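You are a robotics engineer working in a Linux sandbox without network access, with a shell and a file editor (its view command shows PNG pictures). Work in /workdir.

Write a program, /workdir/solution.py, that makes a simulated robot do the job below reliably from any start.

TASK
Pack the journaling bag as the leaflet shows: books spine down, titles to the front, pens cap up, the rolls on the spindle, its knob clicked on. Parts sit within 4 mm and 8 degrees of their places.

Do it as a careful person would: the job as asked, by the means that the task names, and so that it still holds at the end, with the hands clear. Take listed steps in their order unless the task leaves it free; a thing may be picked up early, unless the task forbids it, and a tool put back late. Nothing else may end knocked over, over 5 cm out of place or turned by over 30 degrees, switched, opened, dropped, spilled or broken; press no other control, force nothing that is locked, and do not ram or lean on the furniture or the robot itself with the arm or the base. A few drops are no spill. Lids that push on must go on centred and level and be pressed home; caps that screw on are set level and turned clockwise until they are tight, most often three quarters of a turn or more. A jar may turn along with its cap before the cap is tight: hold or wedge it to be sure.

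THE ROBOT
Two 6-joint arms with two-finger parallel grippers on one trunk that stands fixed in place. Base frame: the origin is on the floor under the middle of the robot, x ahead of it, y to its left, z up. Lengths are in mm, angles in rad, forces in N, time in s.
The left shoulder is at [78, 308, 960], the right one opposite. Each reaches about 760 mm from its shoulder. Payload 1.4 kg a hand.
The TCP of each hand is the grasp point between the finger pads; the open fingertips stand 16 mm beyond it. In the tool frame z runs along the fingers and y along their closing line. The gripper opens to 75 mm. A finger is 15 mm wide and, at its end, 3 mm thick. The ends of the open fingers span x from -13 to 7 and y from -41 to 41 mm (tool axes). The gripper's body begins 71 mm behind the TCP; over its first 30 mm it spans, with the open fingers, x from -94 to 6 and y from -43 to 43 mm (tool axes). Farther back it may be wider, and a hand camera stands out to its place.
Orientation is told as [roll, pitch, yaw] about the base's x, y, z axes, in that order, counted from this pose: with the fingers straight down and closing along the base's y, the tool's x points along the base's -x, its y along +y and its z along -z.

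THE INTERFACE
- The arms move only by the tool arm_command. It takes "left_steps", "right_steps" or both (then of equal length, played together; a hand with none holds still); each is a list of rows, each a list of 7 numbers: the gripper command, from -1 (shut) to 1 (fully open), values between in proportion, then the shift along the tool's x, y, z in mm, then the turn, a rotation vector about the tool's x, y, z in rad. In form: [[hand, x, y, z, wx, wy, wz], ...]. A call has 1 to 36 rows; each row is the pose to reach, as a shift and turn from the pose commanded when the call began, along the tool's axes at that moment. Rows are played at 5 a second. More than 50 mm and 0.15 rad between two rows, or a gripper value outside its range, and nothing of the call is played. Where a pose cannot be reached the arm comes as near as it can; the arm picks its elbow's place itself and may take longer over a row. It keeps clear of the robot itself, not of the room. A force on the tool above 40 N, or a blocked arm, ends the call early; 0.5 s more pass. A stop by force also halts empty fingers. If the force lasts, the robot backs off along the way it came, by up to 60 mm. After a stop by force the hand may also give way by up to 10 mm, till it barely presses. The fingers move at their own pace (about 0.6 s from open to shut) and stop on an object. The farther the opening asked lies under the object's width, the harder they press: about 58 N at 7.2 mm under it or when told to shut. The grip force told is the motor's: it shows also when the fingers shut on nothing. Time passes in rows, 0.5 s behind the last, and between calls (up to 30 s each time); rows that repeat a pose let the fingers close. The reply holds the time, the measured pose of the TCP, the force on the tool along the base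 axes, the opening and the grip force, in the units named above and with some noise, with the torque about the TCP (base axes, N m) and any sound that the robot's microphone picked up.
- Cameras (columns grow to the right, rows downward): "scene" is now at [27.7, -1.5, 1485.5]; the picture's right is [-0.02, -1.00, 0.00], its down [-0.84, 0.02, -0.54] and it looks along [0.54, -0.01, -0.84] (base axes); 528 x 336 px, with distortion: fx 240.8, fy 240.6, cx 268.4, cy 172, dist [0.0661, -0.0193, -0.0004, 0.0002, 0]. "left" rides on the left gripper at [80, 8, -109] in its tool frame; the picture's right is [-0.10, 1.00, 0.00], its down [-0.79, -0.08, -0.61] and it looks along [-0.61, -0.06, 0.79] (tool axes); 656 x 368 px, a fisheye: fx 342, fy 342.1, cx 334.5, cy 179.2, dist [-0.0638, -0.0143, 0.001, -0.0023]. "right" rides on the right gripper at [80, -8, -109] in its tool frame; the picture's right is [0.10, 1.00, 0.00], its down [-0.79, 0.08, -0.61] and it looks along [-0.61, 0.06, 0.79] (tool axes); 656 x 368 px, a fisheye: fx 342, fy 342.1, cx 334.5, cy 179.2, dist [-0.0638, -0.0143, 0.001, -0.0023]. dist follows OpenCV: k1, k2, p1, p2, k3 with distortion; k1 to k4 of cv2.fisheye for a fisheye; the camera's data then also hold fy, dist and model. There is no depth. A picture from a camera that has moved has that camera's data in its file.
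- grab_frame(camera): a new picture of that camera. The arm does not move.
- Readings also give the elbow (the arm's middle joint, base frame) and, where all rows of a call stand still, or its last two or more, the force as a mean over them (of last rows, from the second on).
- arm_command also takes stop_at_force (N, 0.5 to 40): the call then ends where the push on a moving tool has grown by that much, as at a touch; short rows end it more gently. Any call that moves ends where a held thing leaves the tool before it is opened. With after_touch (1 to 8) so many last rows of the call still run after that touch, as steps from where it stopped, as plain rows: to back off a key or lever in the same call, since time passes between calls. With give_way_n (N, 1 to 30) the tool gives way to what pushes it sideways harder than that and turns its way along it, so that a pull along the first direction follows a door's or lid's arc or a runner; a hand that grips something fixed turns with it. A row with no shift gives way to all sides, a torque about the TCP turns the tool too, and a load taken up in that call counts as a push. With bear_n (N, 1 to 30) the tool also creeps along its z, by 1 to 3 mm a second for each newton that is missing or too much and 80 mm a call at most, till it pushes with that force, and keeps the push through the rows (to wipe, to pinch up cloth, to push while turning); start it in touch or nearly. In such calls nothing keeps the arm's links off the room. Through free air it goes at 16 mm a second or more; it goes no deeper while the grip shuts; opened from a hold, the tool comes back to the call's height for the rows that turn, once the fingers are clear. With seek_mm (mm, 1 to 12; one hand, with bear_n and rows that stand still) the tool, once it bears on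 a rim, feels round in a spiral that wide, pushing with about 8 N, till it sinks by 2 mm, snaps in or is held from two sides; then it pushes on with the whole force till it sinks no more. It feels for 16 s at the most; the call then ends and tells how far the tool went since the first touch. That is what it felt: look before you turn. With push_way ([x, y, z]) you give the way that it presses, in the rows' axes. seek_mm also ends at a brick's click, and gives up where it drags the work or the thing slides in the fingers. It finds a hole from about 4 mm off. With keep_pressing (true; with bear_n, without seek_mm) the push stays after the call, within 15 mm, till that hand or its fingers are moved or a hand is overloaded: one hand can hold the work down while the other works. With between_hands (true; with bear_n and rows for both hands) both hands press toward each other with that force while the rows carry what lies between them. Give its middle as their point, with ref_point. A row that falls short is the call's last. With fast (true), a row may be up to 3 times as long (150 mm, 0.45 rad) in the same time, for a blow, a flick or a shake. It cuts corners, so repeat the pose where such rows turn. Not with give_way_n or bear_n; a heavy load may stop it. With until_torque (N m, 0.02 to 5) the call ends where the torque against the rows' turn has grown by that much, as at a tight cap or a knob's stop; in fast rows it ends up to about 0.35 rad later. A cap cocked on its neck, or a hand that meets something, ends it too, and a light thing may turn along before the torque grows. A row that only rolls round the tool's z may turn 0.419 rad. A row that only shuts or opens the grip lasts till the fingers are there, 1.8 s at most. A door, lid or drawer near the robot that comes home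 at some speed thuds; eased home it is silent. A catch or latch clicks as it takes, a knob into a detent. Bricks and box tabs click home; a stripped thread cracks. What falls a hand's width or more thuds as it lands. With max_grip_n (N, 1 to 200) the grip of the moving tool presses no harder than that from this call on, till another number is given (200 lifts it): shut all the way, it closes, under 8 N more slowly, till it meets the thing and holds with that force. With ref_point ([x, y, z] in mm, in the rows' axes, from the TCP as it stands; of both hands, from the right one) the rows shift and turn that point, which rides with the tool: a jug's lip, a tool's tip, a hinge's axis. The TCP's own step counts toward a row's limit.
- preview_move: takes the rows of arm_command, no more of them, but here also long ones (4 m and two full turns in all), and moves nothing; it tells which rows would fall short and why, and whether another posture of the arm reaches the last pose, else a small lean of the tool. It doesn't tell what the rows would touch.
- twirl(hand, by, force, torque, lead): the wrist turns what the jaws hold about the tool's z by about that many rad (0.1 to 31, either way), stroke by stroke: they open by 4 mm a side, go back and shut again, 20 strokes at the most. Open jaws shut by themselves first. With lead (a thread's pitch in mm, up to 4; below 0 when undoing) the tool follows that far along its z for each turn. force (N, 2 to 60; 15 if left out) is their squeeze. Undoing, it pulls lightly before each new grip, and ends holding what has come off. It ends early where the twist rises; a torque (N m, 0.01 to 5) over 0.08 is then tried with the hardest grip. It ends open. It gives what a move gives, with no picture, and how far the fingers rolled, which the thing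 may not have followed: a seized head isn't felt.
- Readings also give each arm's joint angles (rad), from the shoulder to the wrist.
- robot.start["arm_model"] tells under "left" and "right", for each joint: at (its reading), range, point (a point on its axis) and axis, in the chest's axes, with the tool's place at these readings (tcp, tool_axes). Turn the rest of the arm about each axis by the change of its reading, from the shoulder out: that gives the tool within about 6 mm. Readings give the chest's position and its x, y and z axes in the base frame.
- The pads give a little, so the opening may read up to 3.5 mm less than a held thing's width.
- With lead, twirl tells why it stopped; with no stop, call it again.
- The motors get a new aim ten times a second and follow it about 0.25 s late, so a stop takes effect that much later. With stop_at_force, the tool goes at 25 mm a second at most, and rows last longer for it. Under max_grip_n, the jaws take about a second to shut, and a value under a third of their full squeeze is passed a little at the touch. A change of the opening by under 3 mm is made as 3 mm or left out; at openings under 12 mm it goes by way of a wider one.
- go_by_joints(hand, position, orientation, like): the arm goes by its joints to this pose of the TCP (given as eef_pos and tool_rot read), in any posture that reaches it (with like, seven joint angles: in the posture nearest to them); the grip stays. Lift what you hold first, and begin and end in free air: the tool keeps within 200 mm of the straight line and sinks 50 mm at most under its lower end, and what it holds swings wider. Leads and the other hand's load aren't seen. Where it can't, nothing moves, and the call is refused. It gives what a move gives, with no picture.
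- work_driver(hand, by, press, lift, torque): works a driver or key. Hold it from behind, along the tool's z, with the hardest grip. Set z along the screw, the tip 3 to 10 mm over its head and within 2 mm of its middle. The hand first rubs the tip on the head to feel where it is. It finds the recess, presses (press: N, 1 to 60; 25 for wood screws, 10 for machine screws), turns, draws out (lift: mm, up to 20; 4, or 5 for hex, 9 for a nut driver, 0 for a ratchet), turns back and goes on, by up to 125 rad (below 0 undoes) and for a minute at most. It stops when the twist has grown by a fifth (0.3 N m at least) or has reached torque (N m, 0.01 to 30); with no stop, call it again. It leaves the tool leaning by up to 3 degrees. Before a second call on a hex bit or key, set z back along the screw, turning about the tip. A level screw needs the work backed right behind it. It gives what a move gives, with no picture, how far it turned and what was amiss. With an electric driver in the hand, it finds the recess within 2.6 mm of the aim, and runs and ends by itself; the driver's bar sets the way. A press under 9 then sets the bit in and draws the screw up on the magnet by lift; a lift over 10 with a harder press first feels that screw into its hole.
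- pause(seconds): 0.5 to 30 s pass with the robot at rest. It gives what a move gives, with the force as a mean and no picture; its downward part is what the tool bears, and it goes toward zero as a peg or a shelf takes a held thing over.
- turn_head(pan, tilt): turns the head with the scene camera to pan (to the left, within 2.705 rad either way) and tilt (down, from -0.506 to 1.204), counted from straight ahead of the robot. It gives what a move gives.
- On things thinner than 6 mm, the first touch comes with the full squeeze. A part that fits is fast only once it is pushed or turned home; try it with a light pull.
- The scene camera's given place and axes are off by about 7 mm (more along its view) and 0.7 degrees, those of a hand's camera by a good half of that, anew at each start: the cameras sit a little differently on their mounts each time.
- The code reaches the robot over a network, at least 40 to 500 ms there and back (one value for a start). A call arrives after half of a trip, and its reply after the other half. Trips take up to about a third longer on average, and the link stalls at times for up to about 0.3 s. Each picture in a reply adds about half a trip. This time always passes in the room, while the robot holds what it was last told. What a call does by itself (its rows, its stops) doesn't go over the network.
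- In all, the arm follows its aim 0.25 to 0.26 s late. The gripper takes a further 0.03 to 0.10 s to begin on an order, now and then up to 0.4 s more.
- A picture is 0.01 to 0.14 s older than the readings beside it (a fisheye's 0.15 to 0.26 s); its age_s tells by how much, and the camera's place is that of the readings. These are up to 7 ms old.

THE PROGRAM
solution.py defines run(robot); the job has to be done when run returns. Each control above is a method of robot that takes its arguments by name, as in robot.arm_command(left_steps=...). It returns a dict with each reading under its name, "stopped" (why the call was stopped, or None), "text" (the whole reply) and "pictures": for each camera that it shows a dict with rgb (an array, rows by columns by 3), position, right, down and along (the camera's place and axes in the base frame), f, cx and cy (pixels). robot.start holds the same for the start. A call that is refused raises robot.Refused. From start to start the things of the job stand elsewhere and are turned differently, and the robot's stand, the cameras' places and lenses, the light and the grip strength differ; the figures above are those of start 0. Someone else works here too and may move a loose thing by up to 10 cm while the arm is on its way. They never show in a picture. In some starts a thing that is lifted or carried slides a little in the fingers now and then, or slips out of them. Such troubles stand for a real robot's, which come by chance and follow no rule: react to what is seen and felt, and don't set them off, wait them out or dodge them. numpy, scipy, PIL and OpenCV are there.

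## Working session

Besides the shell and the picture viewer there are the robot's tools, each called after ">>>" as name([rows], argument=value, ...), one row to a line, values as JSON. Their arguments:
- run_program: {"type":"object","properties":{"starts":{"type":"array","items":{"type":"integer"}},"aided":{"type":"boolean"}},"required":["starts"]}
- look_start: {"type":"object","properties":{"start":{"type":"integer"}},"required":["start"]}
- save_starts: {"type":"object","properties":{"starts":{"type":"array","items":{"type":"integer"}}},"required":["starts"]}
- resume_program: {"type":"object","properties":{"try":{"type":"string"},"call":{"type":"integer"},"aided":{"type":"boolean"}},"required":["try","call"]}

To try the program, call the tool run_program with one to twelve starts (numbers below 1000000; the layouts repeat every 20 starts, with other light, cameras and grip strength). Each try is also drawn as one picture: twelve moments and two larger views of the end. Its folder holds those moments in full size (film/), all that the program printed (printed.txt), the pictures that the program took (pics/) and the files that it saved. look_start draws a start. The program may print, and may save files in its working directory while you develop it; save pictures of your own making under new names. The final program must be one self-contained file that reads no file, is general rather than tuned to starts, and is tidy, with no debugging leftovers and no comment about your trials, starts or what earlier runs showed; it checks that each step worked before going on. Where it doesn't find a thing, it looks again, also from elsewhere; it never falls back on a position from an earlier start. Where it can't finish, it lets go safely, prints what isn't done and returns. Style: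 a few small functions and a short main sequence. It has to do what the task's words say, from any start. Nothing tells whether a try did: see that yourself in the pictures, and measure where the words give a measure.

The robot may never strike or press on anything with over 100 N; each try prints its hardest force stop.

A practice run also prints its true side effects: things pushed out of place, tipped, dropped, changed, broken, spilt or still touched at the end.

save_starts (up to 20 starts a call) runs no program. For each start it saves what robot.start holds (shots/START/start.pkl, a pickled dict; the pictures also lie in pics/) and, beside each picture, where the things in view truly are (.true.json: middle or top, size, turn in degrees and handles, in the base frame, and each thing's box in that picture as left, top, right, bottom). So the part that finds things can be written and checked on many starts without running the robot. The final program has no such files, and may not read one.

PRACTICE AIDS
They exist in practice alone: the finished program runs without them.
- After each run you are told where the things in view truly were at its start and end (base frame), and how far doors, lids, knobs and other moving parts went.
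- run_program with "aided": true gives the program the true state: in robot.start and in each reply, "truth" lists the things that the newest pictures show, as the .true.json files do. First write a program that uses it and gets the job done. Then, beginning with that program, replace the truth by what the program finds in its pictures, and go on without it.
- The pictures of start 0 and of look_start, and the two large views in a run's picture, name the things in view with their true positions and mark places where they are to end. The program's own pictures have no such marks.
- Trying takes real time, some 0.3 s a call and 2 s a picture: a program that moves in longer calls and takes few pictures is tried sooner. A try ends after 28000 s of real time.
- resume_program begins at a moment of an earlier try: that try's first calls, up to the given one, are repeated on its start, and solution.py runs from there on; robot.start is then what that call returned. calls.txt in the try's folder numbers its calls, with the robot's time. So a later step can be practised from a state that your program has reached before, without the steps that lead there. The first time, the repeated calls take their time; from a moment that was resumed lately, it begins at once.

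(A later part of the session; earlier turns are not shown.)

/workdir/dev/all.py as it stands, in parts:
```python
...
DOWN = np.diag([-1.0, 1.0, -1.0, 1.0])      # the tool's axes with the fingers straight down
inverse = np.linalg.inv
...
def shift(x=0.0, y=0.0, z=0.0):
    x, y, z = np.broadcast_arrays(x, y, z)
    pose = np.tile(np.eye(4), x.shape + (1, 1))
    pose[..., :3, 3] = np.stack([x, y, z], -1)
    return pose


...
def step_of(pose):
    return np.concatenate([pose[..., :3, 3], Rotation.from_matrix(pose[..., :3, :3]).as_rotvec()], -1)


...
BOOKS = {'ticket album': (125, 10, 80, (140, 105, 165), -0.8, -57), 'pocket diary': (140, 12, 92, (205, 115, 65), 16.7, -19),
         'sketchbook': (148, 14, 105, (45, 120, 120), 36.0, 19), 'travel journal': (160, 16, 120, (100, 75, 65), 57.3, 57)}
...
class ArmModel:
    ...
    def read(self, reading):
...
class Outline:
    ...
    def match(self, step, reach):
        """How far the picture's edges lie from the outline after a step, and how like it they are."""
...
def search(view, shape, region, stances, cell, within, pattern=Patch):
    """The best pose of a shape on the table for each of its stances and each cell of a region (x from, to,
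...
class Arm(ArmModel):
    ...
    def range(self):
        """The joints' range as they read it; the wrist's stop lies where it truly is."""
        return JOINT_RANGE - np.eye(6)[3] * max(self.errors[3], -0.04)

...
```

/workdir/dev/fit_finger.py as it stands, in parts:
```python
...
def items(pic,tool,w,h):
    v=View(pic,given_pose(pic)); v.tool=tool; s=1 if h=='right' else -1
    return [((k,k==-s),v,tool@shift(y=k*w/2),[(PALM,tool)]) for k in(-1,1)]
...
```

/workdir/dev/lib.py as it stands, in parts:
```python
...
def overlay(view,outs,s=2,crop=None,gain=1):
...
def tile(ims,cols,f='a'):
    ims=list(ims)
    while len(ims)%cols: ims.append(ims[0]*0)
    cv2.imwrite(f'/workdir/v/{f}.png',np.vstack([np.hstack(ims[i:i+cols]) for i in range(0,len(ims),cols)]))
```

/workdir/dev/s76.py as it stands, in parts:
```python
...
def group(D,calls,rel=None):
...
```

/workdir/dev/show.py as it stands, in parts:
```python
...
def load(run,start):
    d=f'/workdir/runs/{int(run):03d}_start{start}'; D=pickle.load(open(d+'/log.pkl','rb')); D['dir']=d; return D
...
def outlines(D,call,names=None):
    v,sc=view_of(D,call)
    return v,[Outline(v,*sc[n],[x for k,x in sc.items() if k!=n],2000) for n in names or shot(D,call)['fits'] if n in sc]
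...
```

```bash
cd /workdir; awk -F'[][]' '$2>=335 && $2<=487' runs/027_start100/notes.txt | grep -vE "appraise|slide" | cut -c1-170 | head -120
```

```text
[335]   look r bag:0.51/2873/1.3 rack:0.63/705/0.1 block:0.57/555/0.6 peg st:0.58/319/0.3
[335] PACKED peg stamp [ 0.1 -0.1 -0. ] [-0.4  0.4]
[335] ===== ink pad
[335] PLAN ink pad right 4.6 w35 [-0. -0. 48.] [ 0.  0. -1.] bag [ 85.8 -53.8]
[337]   look r bag:0.39>0.49/798/4.0 block:0.55/976/1.1 ink pa:0.53/250/3.8 leafle:0.76/452/2.3
[339]   look r bag:0.42/112/0.6 block:0.54/1107/0.7 ink pa:0.46/395/0.3 leafle:0.77/393/0.6
[342]   look r bag:0.38/128/1.3 block:0.54/1137/0.6 ink pa:0.47/387/0.4 leafle:0.76/398/0.4
[345]   look r bag:0.43/277/0.7 block:0.54/1084/0.3 ink pa:0.24/425/3.4 leafle:0.79/392/0.5
[345] taken 37.6 [  2.1  -0.5   2.7   0.1   0.6 -14.2]
[345] insertion cost 0.3 gap 0
[347]   look r bag:0.45/2177/2.6 rack:0.55/424/2.0 block:0.55/806/0.7 ink pa:0.26/417/1.1 leafle:0.58/154/1.1
[349]   look r bag:0.41/2197/2.0 rack:0.58/330/0.7 block:0.58/895/0.5 ink pa:0.28/387/4.8 leafle:0.82/84/0.9
[349]    hover [1.7 1.7] [-3.2 -5.6] xyz [4.  2.9 6.4] deg [ 5.9 -3.1  0.1] F [-2.9 -0.2 -0.8]
[350]    push [ 1.7  1.7 -2.   1.   0.   0.  -3. ] xyz [ 1.   2.  -5.2] deg [ 5.7 -3.1  0. ] F [2.6 0.2 6.9]
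[351]    push [ 0.   0.  -2.   1.  -1.9 -1.9 -3. ] xyz [-1.7 -0.3 -5.4] deg [ 5.7 -2.8  0.2] F [-2.3  1.3  3.9]
[352]    push [ 0.  0. -9.  0.  0.  0. -4.] xyz [-0.5  0.5 -5.3] deg [-0.2 -0.6 -0.1] F [0.6 0.2 6.8]
[352] ENTER ink pad False
[355]   look r bag:0.49/2239/1.8 rack:0.54/313/0.5 block:0.58/805/0.5 ink pa:0.27/325/1.0
[355]    hover [ 1.7 -1.7] [-3.2  5.6] xyz [3.3 1.1 7.3] deg [-5.1 -3.   0.4] F [ 4.9  0.8 -0.4]
[356]    push [ 1.7 -1.7 -2.   1.   0.   0.  -3. ] xyz [ 0.8 -0.7 -5.2] deg [-5.5 -3.1  0.1] F [-1.9  0.   2.9]
[357]    push [ 0.   0.  -2.   1.  -1.9  1.9 -3. ] xyz [-1.9  2.6 -5. ] deg [-4.8 -2.8 -0.1] F [2.3 1.5 5. ]
[358]    push [ 0.  0. -9.  0.  0.  0. -4.] xyz [-0.7  1.4 -6.2] deg [ 0.1 -0.5 -0.1] F [ 0.2 -1.3  7.6]
[358] ENTER ink pad False
[361]   look r bag:0.44/2251/0.4 rack:0.43>0.47/201/2.1 block:0.60/765/0.4 ink pa:0.27/337/2.0 leafle:0.65/106/1.2
[361]    hover [-1.7 -1.7] [3.2 5.6] xyz [-1.8 -3.3  8.3] deg [-5.5  2.8  0.2] F [2.6 0.8 0.8]
[362]    push [-1.7 -1.7 -2.   1.   0.   0.  -3. ] xyz [-1.3 -1.9 -3.4] deg [-6.   3.3  0.1] F [ 0.4 -0.2  6.5]
[363]    push [ 0.   0.  -2.   1.   1.9  1.9 -3. ] xyz [ 1.6  0.6 -3.5] deg [-5.6  2.9 -0. ] F [ 4.4 -2.1  5.4]
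[364]    push [ 0.  0. -9.  0.  0.  0. -4.] xyz [ 2.1  0.7 -5.6] deg [-0.5  0.1  0.3] F [-0.7 -0.7  7.4]
[364] ENTER ink pad False
[368]   look r bag:0.48/2432/1.7 rack:0.47>0.50/175/1.2 block:0.62/815/0.5 ink pa:0.21>0.24/390/4.9 leafle:0.73/118/1.1
[368]    hover [-1.7  1.7] [ 3.2 -5.6] xyz [-4.7 -0.4 10.4] deg [ 5.3  3.2 -0.2] F [-2.3  0.2 -0.2]
[369]    push [-1.7  1.7 -2.   1.   0.   0.  -3. ] xyz [-1.3  0.6 -4.3] deg [5.4 3.2 0. ] F [ 2.8 -0.1  5.3]
[370]    push [ 0.   0.  -2.   1.   1.9 -1.9 -3. ] xyz [ 0.5 -1.  -4. ] deg [ 5.6  3.1 -0.1] F [-1.7 -2.2  5.4]
[371]    push [ 0.  0. -9.  0.  0.  0. -4.] xyz [-0.9 -0.3 -5.1] deg [-0.1  0.8  0.3] F [ 2.3 -0.3  8.4]
[371] ENTER ink pad False
[374]   look r bag:0.48/2089/1.4 rack:0.55/303/0.3 block:0.60/774/0.2 ink pa:0.27/317/6.0
[374]    hover [ 2.1 -2.1] [-4.5  8. ] xyz [ 1.5 -1.7  8. ] deg [-7.7 -4.3 -0.2] F [ 2.5  0.  -0.5]
[375]    push [ 2.1 -2.1 -2.   1.   0.   0.  -3. ] xyz [ 1.  -0.9 -4.3] deg [-7.8 -4.4  0.4] F [-0.5  0.6  2.8]
[376]    push [ 0.   0.  -2.   1.  -1.9  1.9 -3. ] xyz [-1.2  2.  -4.5] deg [-7.3 -4.3  0.2] F [2.2 1.9 5.9]
[377]    push [ 0.  0. -9.  0.  0.  0. -4.] xyz [-0.7  1.3 -5.6] deg [ 0.2 -0.4 -0.1] F [ 0.6 -0.4  7.6]
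[377] ENTER ink pad False
[380]   look r bag:0.45/2345/1.8 rack:0.57/326/0.7 block:0.61/820/0.3 ink pa:0.21/405/2.5 leafle:0.85/84/0.8
[380]    hover [1.7 1.7] [-3.2 -5.6] xyz [ 4.3  0.5 10.1] deg [ 5.3 -3.2  0.3] F [-3.6 -0.1 -1.1]
[381]    push [ 1.7  1.7 -2.   1.   0.   0.  -3. ] xyz [ 0.6  2.  -3.7] deg [ 5.5 -3.1  0.2] F [-2.3 -0.3  3. ]
[382]    push [ 0.   0.  -2.   1.  -1.9 -1.9 -3. ] xyz [-2.   0.6 -3.6] deg [ 5.8 -2.9  0.5] F [0.7 2.4 4.7]
[383]    push [ 0.  0. -9.  0.  0.  0. -4.] xyz [-0.6  1.6 -5.1] deg [ 0.1 -0.3 -0.1] F [-0.5 -0.2  6.9]
[383] ENTER ink pad False
[384] MISHAP the ink pad does not go in
[392]   look l bag:0.55/2118/1.9 rack:0.58/947/1.2 block:0.60/548/1.0 leafle:0.26>0.59/345/4.5
[392] insertion cost 0.3 gap 0
[396]   look r bag:0.47/2391/1.4 rack:0.61/439/0.2 block:0.55/763/1.3 ink pa:0.27/407/0.9 leafle:0.59/142/0.4
[398]   look r bag:0.45/2240/1.3 rack:0.58/333/0.1 block:0.61/892/0.2 ink pa:0.31/390/4.6 leafle:0.74/89/0.4
[398]    hover [1.7 1.7] [-3.2 -5.6] xyz [ 2.6  1.2 11.4] deg [ 0.5 -2.6  0.3] F [-3.4 -0.9 -0.1]
[399]    push [ 1.7  1.7 -2.   1.   0.   0.  -3. ] xyz [ 0.1  0.9 -2.4] deg [ 2.9 -3.7  0.1] F [-0.8  1.   4.3]
[400]    push [ 0.   0.  -2.   1.  -1.9 -1.9 -3. ] xyz [-1.7 -2.2 -3.5] deg [ 2.7 -3.3  0. ] F [-4.8  2.3  2.9]
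[401]    push [ 0.  0. -9.  0.  0.  0. -4.] xyz [-0.  -1.2 -3.3] deg [-0.2 -0.7 -0.3] F [ 2.1 -0.5  9.9]
[401] ENTER ink pad False
[404]   look r bag:0.47/2200/1.2 rack:0.56/345/0.0 block:0.59/835/0.3 ink pa:0.25/322/1.3
[404]    hover [ 2.1 -2.1] [-4.5  8. ] xyz [ 3.4 -0.2  9.3] deg [-7.3 -4.3  0.6] F [ 2.5  0.1 -0.7]
[405]    push [ 2.1 -2.1 -2.   1.   0.   0.  -3. ] xyz [ 1.1 -2.8 -1.1] deg [-8.2 -4.6 -0.2] F [ 0.6 -0.1  7.5]
[406]    push [ 0.   0.  -2.   1.  -1.9  1.9 -3. ] xyz [-2.1  0.6 -1.3] deg [-7.9 -4.3  0.2] F [0.7 1.  3.5]
[407]    push [ 0.  0. -9.  0.  0.  0. -4.] xyz [-1.  -0.4 -3.7] deg [-0.2 -0.8 -0.4] F [ 2.7 -0.5  9.9]
[407] ENTER ink pad False
[410]   look r bag:0.45/2291/0.2 rack:0.39/150/0.3 block:0.62/853/0.2 ink pa:0.24/317/2.4 leafle:0.67/123/0.3
[410]    hover [-2.1 -2.1] [4.5 8. ] xyz [-2.2 -2.3  8.9] deg [-7.8  4.  -0.3] F [ 2.4 -0.4  0. ]
[411]    push [-2.1 -2.1 -2.   1.   0.   0.  -3. ] xyz [-0.9 -3.  -0.4] deg [-8.6  4.4  0.1] F [-0.6 -0.2  6.8]
[412]    push [ 0.   0.  -2.   1.   1.9  1.9 -3. ] xyz [ 1.8  1.1 -0.4] deg [-8.2  4.2 -0. ] F [ 1.9 -1.4  4.5]
[413]    push [ 0.  0. -9.  0.  0.  0. -4.] xyz [ 2.4 -0.6 -2.7] deg [-0.8  0.1  0.5] F [-0.6  0.8  8.7]
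[413] ENTER ink pad False
[417]   look r bag:0.43/2211/1.7 rack:0.39>0.42/209/1.7 block:0.61/951/0.3 ink pa:0.27>0.31/387/1.3 leafle:0.80/101/0.2
[417]    hover [-0.8  0.8] [ 0.9 -1.6] xyz [-4.1  4.4  7.3] deg [2.5 1.3 0. ] F [-2.3 -0.6 -1.2]
[418]    push [-0.8  0.8 -2.   1.   0.   0.  -3. ] xyz [-0.6 -2.7 -0.7] deg [ 0.6  1.1 -0.2] F [0.8 0.3 5.9]
[419]    push [ 0.   0.  -2.   1.   1.9 -1.9 -3. ] xyz [ 2.6 -5.7 -0.7] deg [ 0.3  0.6 -0.5] F [-2.8 -1.5  3.8]
[420]    push [ 0.  0. -9.  0.  0.  0. -4.] xyz [ 1.3 -4.9 -1.1] deg [-1.6  0.4  0.3] F [2.4 0.4 9.4]
[420] ENTER ink pad False
[423]   look r bag:0.47/2236/1.2 rack:0.58/319/0.1 block:0.59/782/0.3 ink pa:0.27/375/2.1
[423]    hover [ 2.1 -2.1] [-4.5  8. ] xyz [ 2.4 -4.7 10.9] deg [-8.5 -4.3 -0.2] F [ 2.9 -0.4 -1. ]
[424]    push [ 2.1 -2.1 -2.   1.   0.   0.  -3. ] xyz [ 1.7 -3.8 -1.1] deg [-8.6 -4.6  0.4] F [-2.   0.8  3.8]
[425]    push [ 0.   0.  -2.   1.  -1.9  1.9 -3. ] xyz [-0.9 -0.3 -1. ] deg [-8.3 -4.4  0.6] F [3.4 2.1 7.3]
[426]    push [ 0.  0. -9.  0.  0.  0. -4.] xyz [-0.8 -0.6 -3.4] deg [-0.4 -0.6 -0.4] F [-0.4 -1.8  7.1]
[426] ENTER ink pad False
[429]   look r bag:0.46/2315/0.4 rack:0.42/208/0.4 block:0.63/854/0.3 ink pa:0.26/320/1.3 leafle:0.74/108/0.3
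[429]    hover [-1.7 -1.7] [3.2 5.6] xyz [-1.1 -2.1  9. ] deg [-5.9  2.7  0.2] F [ 1.7  0.1 -0.4]
[430]    push [-1.7 -1.7 -2.   1.   0.   0.  -3. ] xyz [-1.2 -3.1 -1.2] deg [-5.9  3.1 -0. ] F [ 0.5 -0.3  6.2]
[431]    push [ 0.   0.  -2.   1.   1.9  1.9 -3. ] xyz [ 0.7  0.6 -1.1] deg [-5.5  2.8 -0.3] F [ 1.6 -1.8  4.6]
[432]    push [ 0.  0. -9.  0.  0.  0. -4.] xyz [-1.2 -2.  -3.1] deg [-0.8  0.5  0.3] F [ 1.6 -0.8  8. ]
[432] ENTER ink pad False
[433] MISHAP the ink pad does not go in
[440]   look l bag:0.50/1520/1.9 rack:0.46/208/2.1
[440] insertion cost 0.5 gap 0
[440] insertion cost inf gap 0
[440] insertion cost inf gap 0
[440] insertion cost inf gap 0
[440] insertion cost inf gap 0
[440] insertion cost inf gap 0
[440] insertion cost inf gap 0
[443]   look r bag:0.32>0.41/94/4.4 rack:0.61/1472/2.0 ink pa:0.32/405/3.0
[444] SINK ink pad True xyz [-65.7 -66.9 -31.9] deg [-1.6  2.4 30. ] F [-3.9 -2.7  9. ]
[447]   look r bag:0.35/118/2.2 rack:0.57/1429/1.7 ink pa:0.12/300/7.4
[447] MISHAP the ink pad is not where it was
[452]   look l bag:0.58/905/0.9 rack:0.58/1313/1.8 block:0.50/191/1.4 ink pa:0.09>0.12/257/24.0 leafle:0.33>0.55/204/10.8
[454]   look l bag:0.58/683/0.6 rack:0.67/1545/0.7 ink pa:0.14/250/7.7
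[457]   look l rack:0.47/903/1.5 ink pa:0.09/295/5.3
[459]   look l rack:0.29>0.32/633/3.7
[461]   look l rack:0.65/849/1.0
[463]   look l rack:0.40>0.43/366/3.5
[463] MISSING ink pad [481.6 170.9] -5.0
[465]   look l bag:0.59/301/1.4 rack:0.68/1325/1.5
[465] found ink pad [406.1 108.1] 25.0
[465] PLAN ink pad right 1.6 w35 [-0.  -2.1 47.7] [ 0.   0.3 -1. ] bag [ 85.8 -53.8]
[468]   look r rack:0.71/1163/2.7 ink pa:0.54/392/0.8
[470]   look r rack:0.72/1386/1.8 ink pa:0.50/467/0.8
[473]   look r rack:0.73/1401/1.4 ink pa:0.54/465/0.7
[476]   look r rack:0.72/1339/0.2 ink pa:0.58/462/1.8
[476] taken 35.0 [-0.4  0.  -0.1  0.4  2.9 -0. ]
[476] insertion cost 0.3 gap 0
[478]   look r bag:0.45>0.48/2177/5.0 rack:0.58/394/0.5 block:0.49/513/1.5 ink pa:0.57/455/0.4 leafle:0.68/101/0.7
[480]   look r bag:0.48/2206/2.1 rack:0.56/302/0.5 block:0.57/771/0.9 ink pa:0.54/380/2.2 leafle:0.83/65/0.2
[480]    hover [-2.1 -2.1] [4.5 8. ] xyz [ 1.4 -4.   9.9] deg [-8.1  4.  -0.1] F [-3.1  0.1  0.2]
[481]    push [-2.1 -2.1 -2.   1.   0.   0.  -3. ] xyz [ 0.5 -0.3 -8.8] deg [-7.9  4.1 -0.1] F [-0.4  0.   0.5]
```

```bash
cd /workdir/dev; cat > s92.py <<'E'
import glob,re,collections,numpy as np
rows=[]
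for f in sorted(glob.glob('/workdir/runs/0[12]*_start*/notes.txt')):
    if int(f.split('/')[3][:3])<17: continue
    L=open(f).read().split('\n'); plan=None
    for i,l in enumerate(L):
        m=re.match(r'\[(\d+)\] PLAN (.*) (left|right) ([\d.]+|inf) w(\d+)',l)
        if m: plan=m.groups()
        m=re.match(r'\[(\d+)\] taken ([\d.]+) \[(.*)\]',l)
        if m and plan:
            st=np.array(m.group(3).split(),float); fails=0
            for k in L[i+1:]:
                if 'PLAN' in k or '=====' in k: break
                fails+=bool(re.search('ENTER.*False|SINK.*False',k))
            rows.append((f.split('/')[3],int(m.group(1)),plan[1],int(plan[4]),float(m.group(2)),st,fails,float(plan[3])))
by=collections.defaultdict(list)
for r in rows: by[r[2],r[3]].append(r[4])
for k,v in sorted(by.items()): print(k,len(v),np.percentile(v,[0,10,50,90,100]))
print('askew')
for r in rows:
    if (abs(r[5][3:]).max()>6 and 'roll' not in r[2].split() and r[2]!='knob' and 'pen' not in r[2]): print(r)
print('books slid')
for r in rows:
    if r[2] in('ticket album','pocket diary','sketchbook','travel journal') and (abs(r[5][:3]).max()>4 or abs(r[5][4])>2.5 or r[6]>2): print(r)
print(len([r for r in rows if r[2] in('ticket album','pocket diary','sketchbook','travel journal')]))
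E
python s92.py; grep -h "slipped out" ../runs/02[0-7]*/notes.txt | sed 's/.*MISHAP//' | sort | uniq -c
```

```text
('black roll', 41) 77 [40.1 40.2 40.9 41.2 41.4]
('blue pen', 13) 43 [11.3 11.4 11.5 11.6 11.8]
('correction roller', 12) 21 [10.9 10.9 11.1 11.2 14.8]
('correction roller', 29) 33 [28.5  28.8  29.   29.18 30.1 ]
('cream roll', 41) 73 [40.1 40.2 40.7 41.2 41.3]
('eraser', 20) 5 [19.6  19.68 19.9  20.12 20.2 ]
('eraser', 22) 50 [18.7 19.9 20.  20.2 20.6]
('green pen', 13) 45 [11.3 11.4 11.5 11.6 11.8]
('ink pad', 17) 6 [16.   16.   16.05 16.15 16.2 ]
('ink pad', 35) 48 [34.9  35.   35.1  35.29 37.6 ]
('knob', 16) 8 [15.7  15.77 16.45 16.76 16.9 ]
('knob', 17) 44 [15.2 16.3 16.6 16.8 16.9]
('knob', 18) 25 [16.2 16.3 16.6 16.8 16.9]
('orange pen', 13) 48 [11.3  11.37 11.5  11.5  11.6 ]
('paste stick', 20) 51 [18.4 18.5 18.6 18.7 18.9]
('peg stamp', 18) 52 [16.9 17.  17.1 17.2 17.2]
('pocket diary', 12) 72 [11.3 11.4 11.5 11.6 11.6]
('purple pen', 13) 41 [11.3 11.3 11.5 11.6 11.8]
('red pen', 13) 51 [11.2 11.5 11.5 11.7 11.8]
('ruler', 4) 54 [2.4  2.43 2.5  2.6  2.7 ]
('sketchbook', 14) 71 [13.3 13.4 13.6 13.7 13.8]
('teal roll', 41) 79 [40.1 40.2 40.8 41.2 41.4]
('ticket album', 10) 70 [8.8 9.2 9.3 9.4 9.5]
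('travel journal', 16) 69 [15.5 15.5 15.7 15.8 15.8]
askew
('018_start41', 282, 'eraser', 22, 18.7, array([ 12.6,  -0.8, -13.3,  -0. ,  -6.4,   0. ]), 0, 1.9)
('020_start67', 63, 'ticket album', 10, 8.8, array([ -4.7,   0.2, -13.3,   0.1, -11.4,  -0. ]), 0, 2.9)
('020_start69', 79, 'ticket album', 10, 9.4, array([  4. ,  -0.4,  10.6,   0.3, -14.1,  -0.7]), 0, 0.7)
('022_start72', 432, 'pocket diary', 12, 11.4, array([  5.4,  -0.4,  -2.8,   0.1, -10.1,  -0.3]), 0, 2.8)
('022_start72', 511, 'pocket diary', 12, 11.4, array([ 2. , -0.5, -3.2,  0.1, -7.9, -0.1]), 0, 2.8)
('022_start74', 304, 'ink pad', 35, 36.2, array([ 2.1, -1.2,  2.5, -8.3,  0.3,  2.2]), 0, 6.4)
('023_start87', 292, 'correction roller', 12, 10.9, array([-2.1,  0.8, -1.4,  6.3,  0.4, 12.8]), 0, 5.5)
('024_start94', 378, 'correction roller', 12, 11.0, array([-0.2, -0. , -0.5, -0. , -6.6,  0. ]), 0, 5.1)
('024_start94', 414, 'ink pad', 35, 36.1, array([ 0.9, -1.3,  3.5, -8.2,  1.6,  2. ]), 0, 6.4)
('026_start214', 163, 'correction roller', 12, 11.2, array([-1.9, -0. , -3.6, -0. , -6.9,  0. ]), 0, 4.8)
('027_start100', 345, 'ink pad', 35, 37.6, array([  2.1,  -0.5,   2.7,   0.1,   0.6, -14.2]), 12, 4.6)
('027_start107', 709, 'correction roller', 12, 11.2, array([ 0.6,  1.2, -0. ,  6.4,  0.6, 12.8]), 0, 5.2)
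('027_start109', 300, 'ink pad', 35, 36.1, array([ 1.5, -0. ,  1. , -0. , -8.7,  0. ]), 0, 5.6)
books slid
('017_start49', 78, 'pocket diary', 12, 11.6, array([ 1.5,  0. , -2.4, -0.2,  2. ,  0.2]), 5, 2.9)
('019_start53', 59, 'ticket album', 10, 9.0, array([ -3.7,  -0.2, -10.8,   0.1,  -0.6,   0.3]), 0, 1.1)
('019_start58', 101, 'travel journal', 16, 15.6, array([-2.9, -0. ,  2.2,  0.2, -2.8, -0.1]), 6, 6.1)
('020_start60', 124, 'travel journal', 16, 15.7, array([ 6.3, -0. ,  1.2, -0. ,  1.1, -0. ]), 0, 6.4)
('020_start63', 55, 'ticket album', 10, 9.0, array([  0.4,  -0. , -18.5,   0.2,   0.9,   0.1]), 0, 0.9)
('020_start65', 119, 'travel journal', 16, 15.6, array([ 3.6, -0. ,  3.2,  0. , -0.7, -0.3]), 6, 2.8)
('020_start67', 63, 'ticket album', 10, 8.8, array([ -4.7,   0.2, -13.3,   0.1, -11.4,  -0. ]), 0, 2.9)
('020_start67', 136, 'travel journal', 16, 15.7, array([ 7.1,  0.1,  1.1,  0.1, -0.1, -0.1]), 0, 5.8)
('020_start69', 79, 'ticket album', 10, 9.4, array([  4. ,  -0.4,  10.6,   0.3, -14.1,  -0.7]), 0, 0.7)
('022_start72', 432, 'pocket diary', 12, 11.4, array([  5.4,  -0.4,  -2.8,   0.1, -10.1,  -0.3]), 0, 2.8)
('022_start72', 511, 'pocket diary', 12, 11.4, array([ 2. , -0.5, -3.2,  0.1, -7.9, -0.1]), 0, 2.8)
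('022_start73', 160, 'sketchbook', 14, 13.6, array([ 2.3,  0. , -0.7,  0. ,  0.9,  0.1]), 6, 3.6)
('022_start77', 85, 'pocket diary', 12, 11.5, array([ 1.3,  0.1, -2.5, -0.2,  2.6,  0.2]), 0, 3.0)
('022_start78', 62, 'ticket album', 10, 9.2, array([ 4.4, -0.2,  0.1,  0.4, -0.6,  0. ]), 0, 1.2)
('022_start79', 78, 'pocket diary', 12, 11.5, array([ 1.8, -0. ,  1. ,  0.2,  1.3,  0.2]), 3, 3.1)
('023_start80', 68, 'ticket album', 10, 9.3, array([ 1.8,  0.2,  4.2, -0.5,  0.9, -0.1]), 0, 1.4)
('023_start86', 114, 'travel journal', 16, 15.7, array([ 1.1, -0.1, -0.9,  0. , -0. ,  0.1]), 3, 3.0)
('023_start89', 64, 'ticket album', 10, 9.4, array([-2.2,  0.2, -0.4,  0. ,  3.3,  0.3]), 0, 0.9)
('024_start95', 86, 'pocket diary', 12, 11.5, array([-0.2,  0. , -2.3,  0.2,  0.6,  0.1]), 3, 3.5)
('024_start98', 112, 'travel journal', 16, 15.7, array([-2. ,  0. ,  4.7,  0.2,  0.5, -0.1]), 0, 5.7)
('027_start100', 128, 'travel journal', 16, 15.6, array([ 8.4, -0.1,  3.2, -0.3,  3.9,  0.5]), 2, 7.7)
('027_start101', 120, 'travel journal', 16, 15.8, array([ 1.6,  0. , -4.6,  0.1,  0.7,  0. ]), 0, 9.2)
('027_start102', 137, 'travel journal', 16, 15.7, array([ 1.6, -0. ,  5. ,  0.1, -0.6,  0.1]), 0, 3.0)
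('027_start106', 84, 'pocket diary', 12, 11.4, array([ 0.6, -0.1,  0.9,  0.3, -0. ,  0. ]), 3, 3.1)
('027_start107', 188, 'sketchbook', 14, 13.5, array([-1.5, -0. , -1.3, -0. , -0.2, -0.1]), 15, 4.1)
('027_start107', 407, 'travel journal', 16, 15.6, array([ 9.3,  0.5,  0.5, -0.3,  0.6,  0.6]), 11, 5.6)
282
      1  the ink pad has slipped out
      2  the knob has slipped out
      1  the sketchbook has slipped out
      1  the teal roll has slipped out
      1  the ticket album has slipped out
      4  the travel journal has slipped out
```

```bash
cd /workdir/dev; export OMP_NUM_THREADS=1 OPENBLAS_NUM_THREADS=1; rm -f ../v/a.png; cat > s93.py <<'E'
from show import *
ims=[]
for run,start,calls in ((27,100,(122,125,128)),(27,107,(400,404,407))):
    D=load(run,start)
    for c in calls:
        v,o=outlines(D,c,['travel journal'])
        ims.append(np.ascontiguousarray(overlay(v,o,2,gain=1.3))[200:736,380:960].copy())
tile(ims,3)
E
python s93.py
```

```text
(no output)
```

View /workdir/v/a.png

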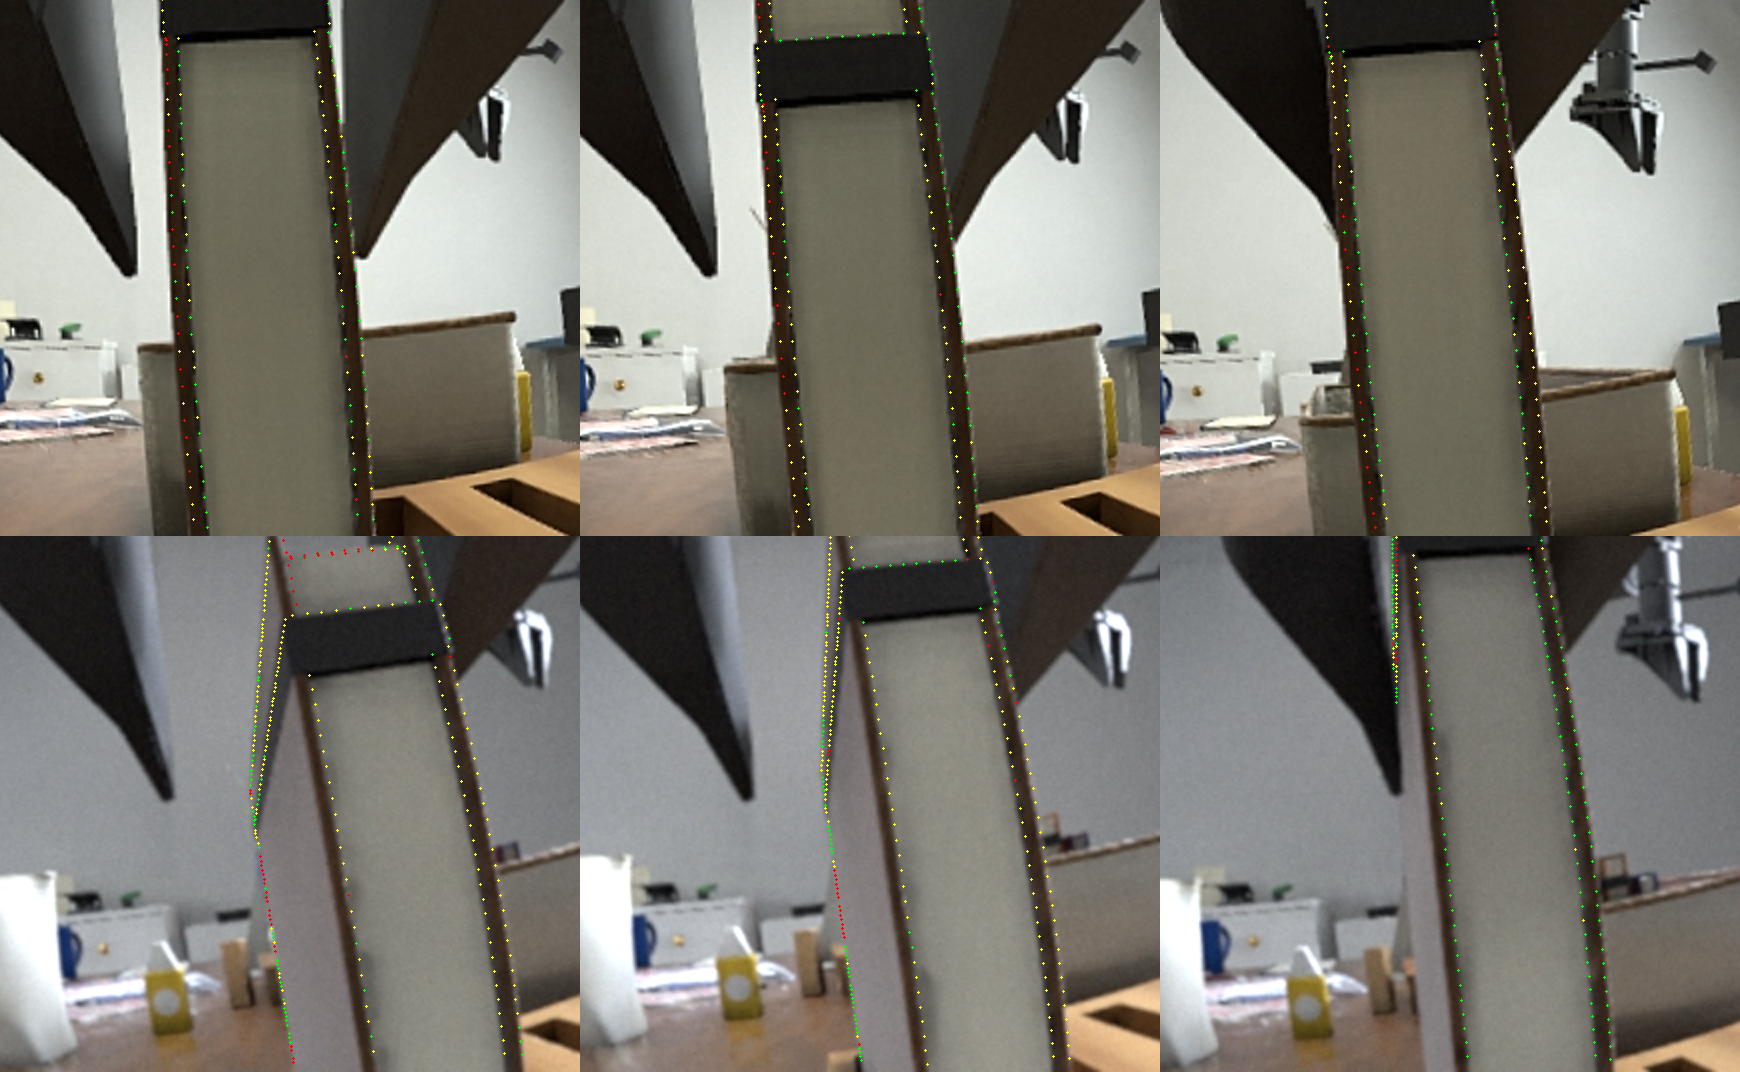

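```bash
cd /workdir/dev; export OMP_NUM_THREADS=1 OPENBLAS_NUM_THREADS=1; cat > s94.py <<'E'
from show import *
import re
np.set_printoptions(suppress=True,precision=1,linewidth=190)
def pose(r,h):
    p=shift(*r[h+'_eef_pos']); p[:3,:3]=Rotation.from_euler('xyz',r[h+'_tool_rot']).as_matrix(); return p@DOWN
K=np.array([1,1,1,57,57,57]); rows=[]
for f in sorted(glob.glob('/workdir/runs/02[0-7]_start*/notes.txt')):
    d=f[:-10]
    try: D=pickle.load(open(d+'/log.pkl','rb'))
    except Exception: continue
    plan=None
    for l in open(f):
        m=re.match(r'\[(\d+)\] PLAN (.*) (left|right) ([\d.]+|inf) w(\d+) \[(.*?)\] \[(.*?)\]',l)
        if m: plan=m.groups()
        m=re.match(r'\[(\d+)\] taken ([\d.]+) \[(.*)\]',l)
        if m and plan and plan[1] in BOOKS:
            c=int(m.group(1)); st=np.array(m.group(3).split(),float); h=plan[2]
            if c>len(D['log']): continue
            g=[i for i in range(c-6,c) if D['log'][i] and 'max_grip_n' in D['log'][i][1]]
            if not g: continue
            g=g[-1]; b=[i for i in range(g-4,g) if D['log'][i][0]=='arm_command'][-1]
            before,after,lift=pose(D['log'][b][2],h),pose(D['log'][g][2],h),pose(D['log'][g+1][2],h)
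            mv=step_of(inverse(before)@after)*K; up=(lift-after)[:3,3]; rot=step_of(inverse(after)@lift)[3:]*57
            rows.append((d[-12:],plan[1],st,mv,up,rot,np.array(plan[6].split(),float)))
for r in rows:
    if r[1]=='travel journal' and (abs(r[6][0])>0.85) or np.abs(r[3][[0,2]]).max()>2.5: print(r[0],r[1][:6],'taken',r[2][[0,2,4]],'grip move',r[3],'lift',r[4],r[5],r[6])
A=np.array([r[2] for r in rows]); B=np.array([r[3] for r in rows]); ok=np.abs(A).max(1)<10
for k in (0,2,4): print(k,np.corrcoef(A[ok,k],B[ok,k])[0,1],np.polyfit(B[ok,k],A[ok,k],1),A[ok,k].std(),B[ok,k].std())
E
python s94.py
```

```text
/020_start60 travel taken [6.3 1.2 1.1] grip move [-0.1 -0.3 -0.9  0.1  0.4  0. ] lift [-2.4  1.5 21.6] [-0.1  0.1  0.6] [ 0.9  0.  -0.4]
/020_start67 travel taken [ 7.1  1.1 -0.1] grip move [-0.6  0.8 -0.2 -0.1 -0.3  0.2] lift [-2.7  2.7 16.8] [-0.   0.8 -0.2] [ 0.9 -0.  -0.4]
/023_start80 ticket taken [1.8 4.2 0.9] grip move [ 0.8  0.2  2.9 -0.1 -0.2 -0. ] lift [-0.2 -1.  38.9] [-0.1  0.2  0. ] [-0.4  0.  -0.9]
/023_start80 travel taken [ 0.7 -1.1 -0.6] grip move [ 0.6  0.2  0.2 -0.1 -0.   0.1] lift [-4.3  3.  31.5] [-0.3  0.2  1.2] [ 0.9 -0.  -0.4]
/023_start87 travel taken [ 1.5  1.  -0.1] grip move [ 0.9  0.9  0.3 -0.2 -0.1  0.2] lift [-2.   0.6 20.8] [ 0.7  0.3 -1.2] [ 0.9 -0.  -0.5]
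/024_start99 pocket taken [1.4 0.2 1.3] grip move [ 0.7  0.   2.6  0.3 -0.  -0.1] lift [ 0.3 -0.2 38.8] [ 0.  -0.2  0.1] [ 0.3  0.  -1. ]
027_start100 travel taken [8.4 3.2 3.9] grip move [ 4.2 -0.1  2.3  0.   0.  -0. ] lift [-3.7  2.2 25.9] [-0.2  0.3  0.8] [ 0.9 -0.  -0.4]
027_start107 travel taken [9.3 0.5 0.6] grip move [ 8.1 -4.6  2.5  0.1 -0.1 -0.8] lift [-3.6  3.2 27.4] [-0.1  0.5  0.3] [ 0.9  0.  -0.4]
027_start108 travel taken [-1.5  2.3 -0.9] grip move [ 1.8  0.5  2.7 -0.1  0.  -0. ] lift [-3.1 -4.5 31.3] [-0.7  1.3  0.5] [-0.5  0.  -0.9]
0 0.4084387524974288 [0.8 0.5] 1.6824480058881484 0.8103163113503153
2 0.2016027426881299 [0.4 0.4] 1.6332330942446809 0.7362245466309986
4 -0.028787923296482457 [-0.2  0.4] 0.9617266454609485 0.12051230450062278
```

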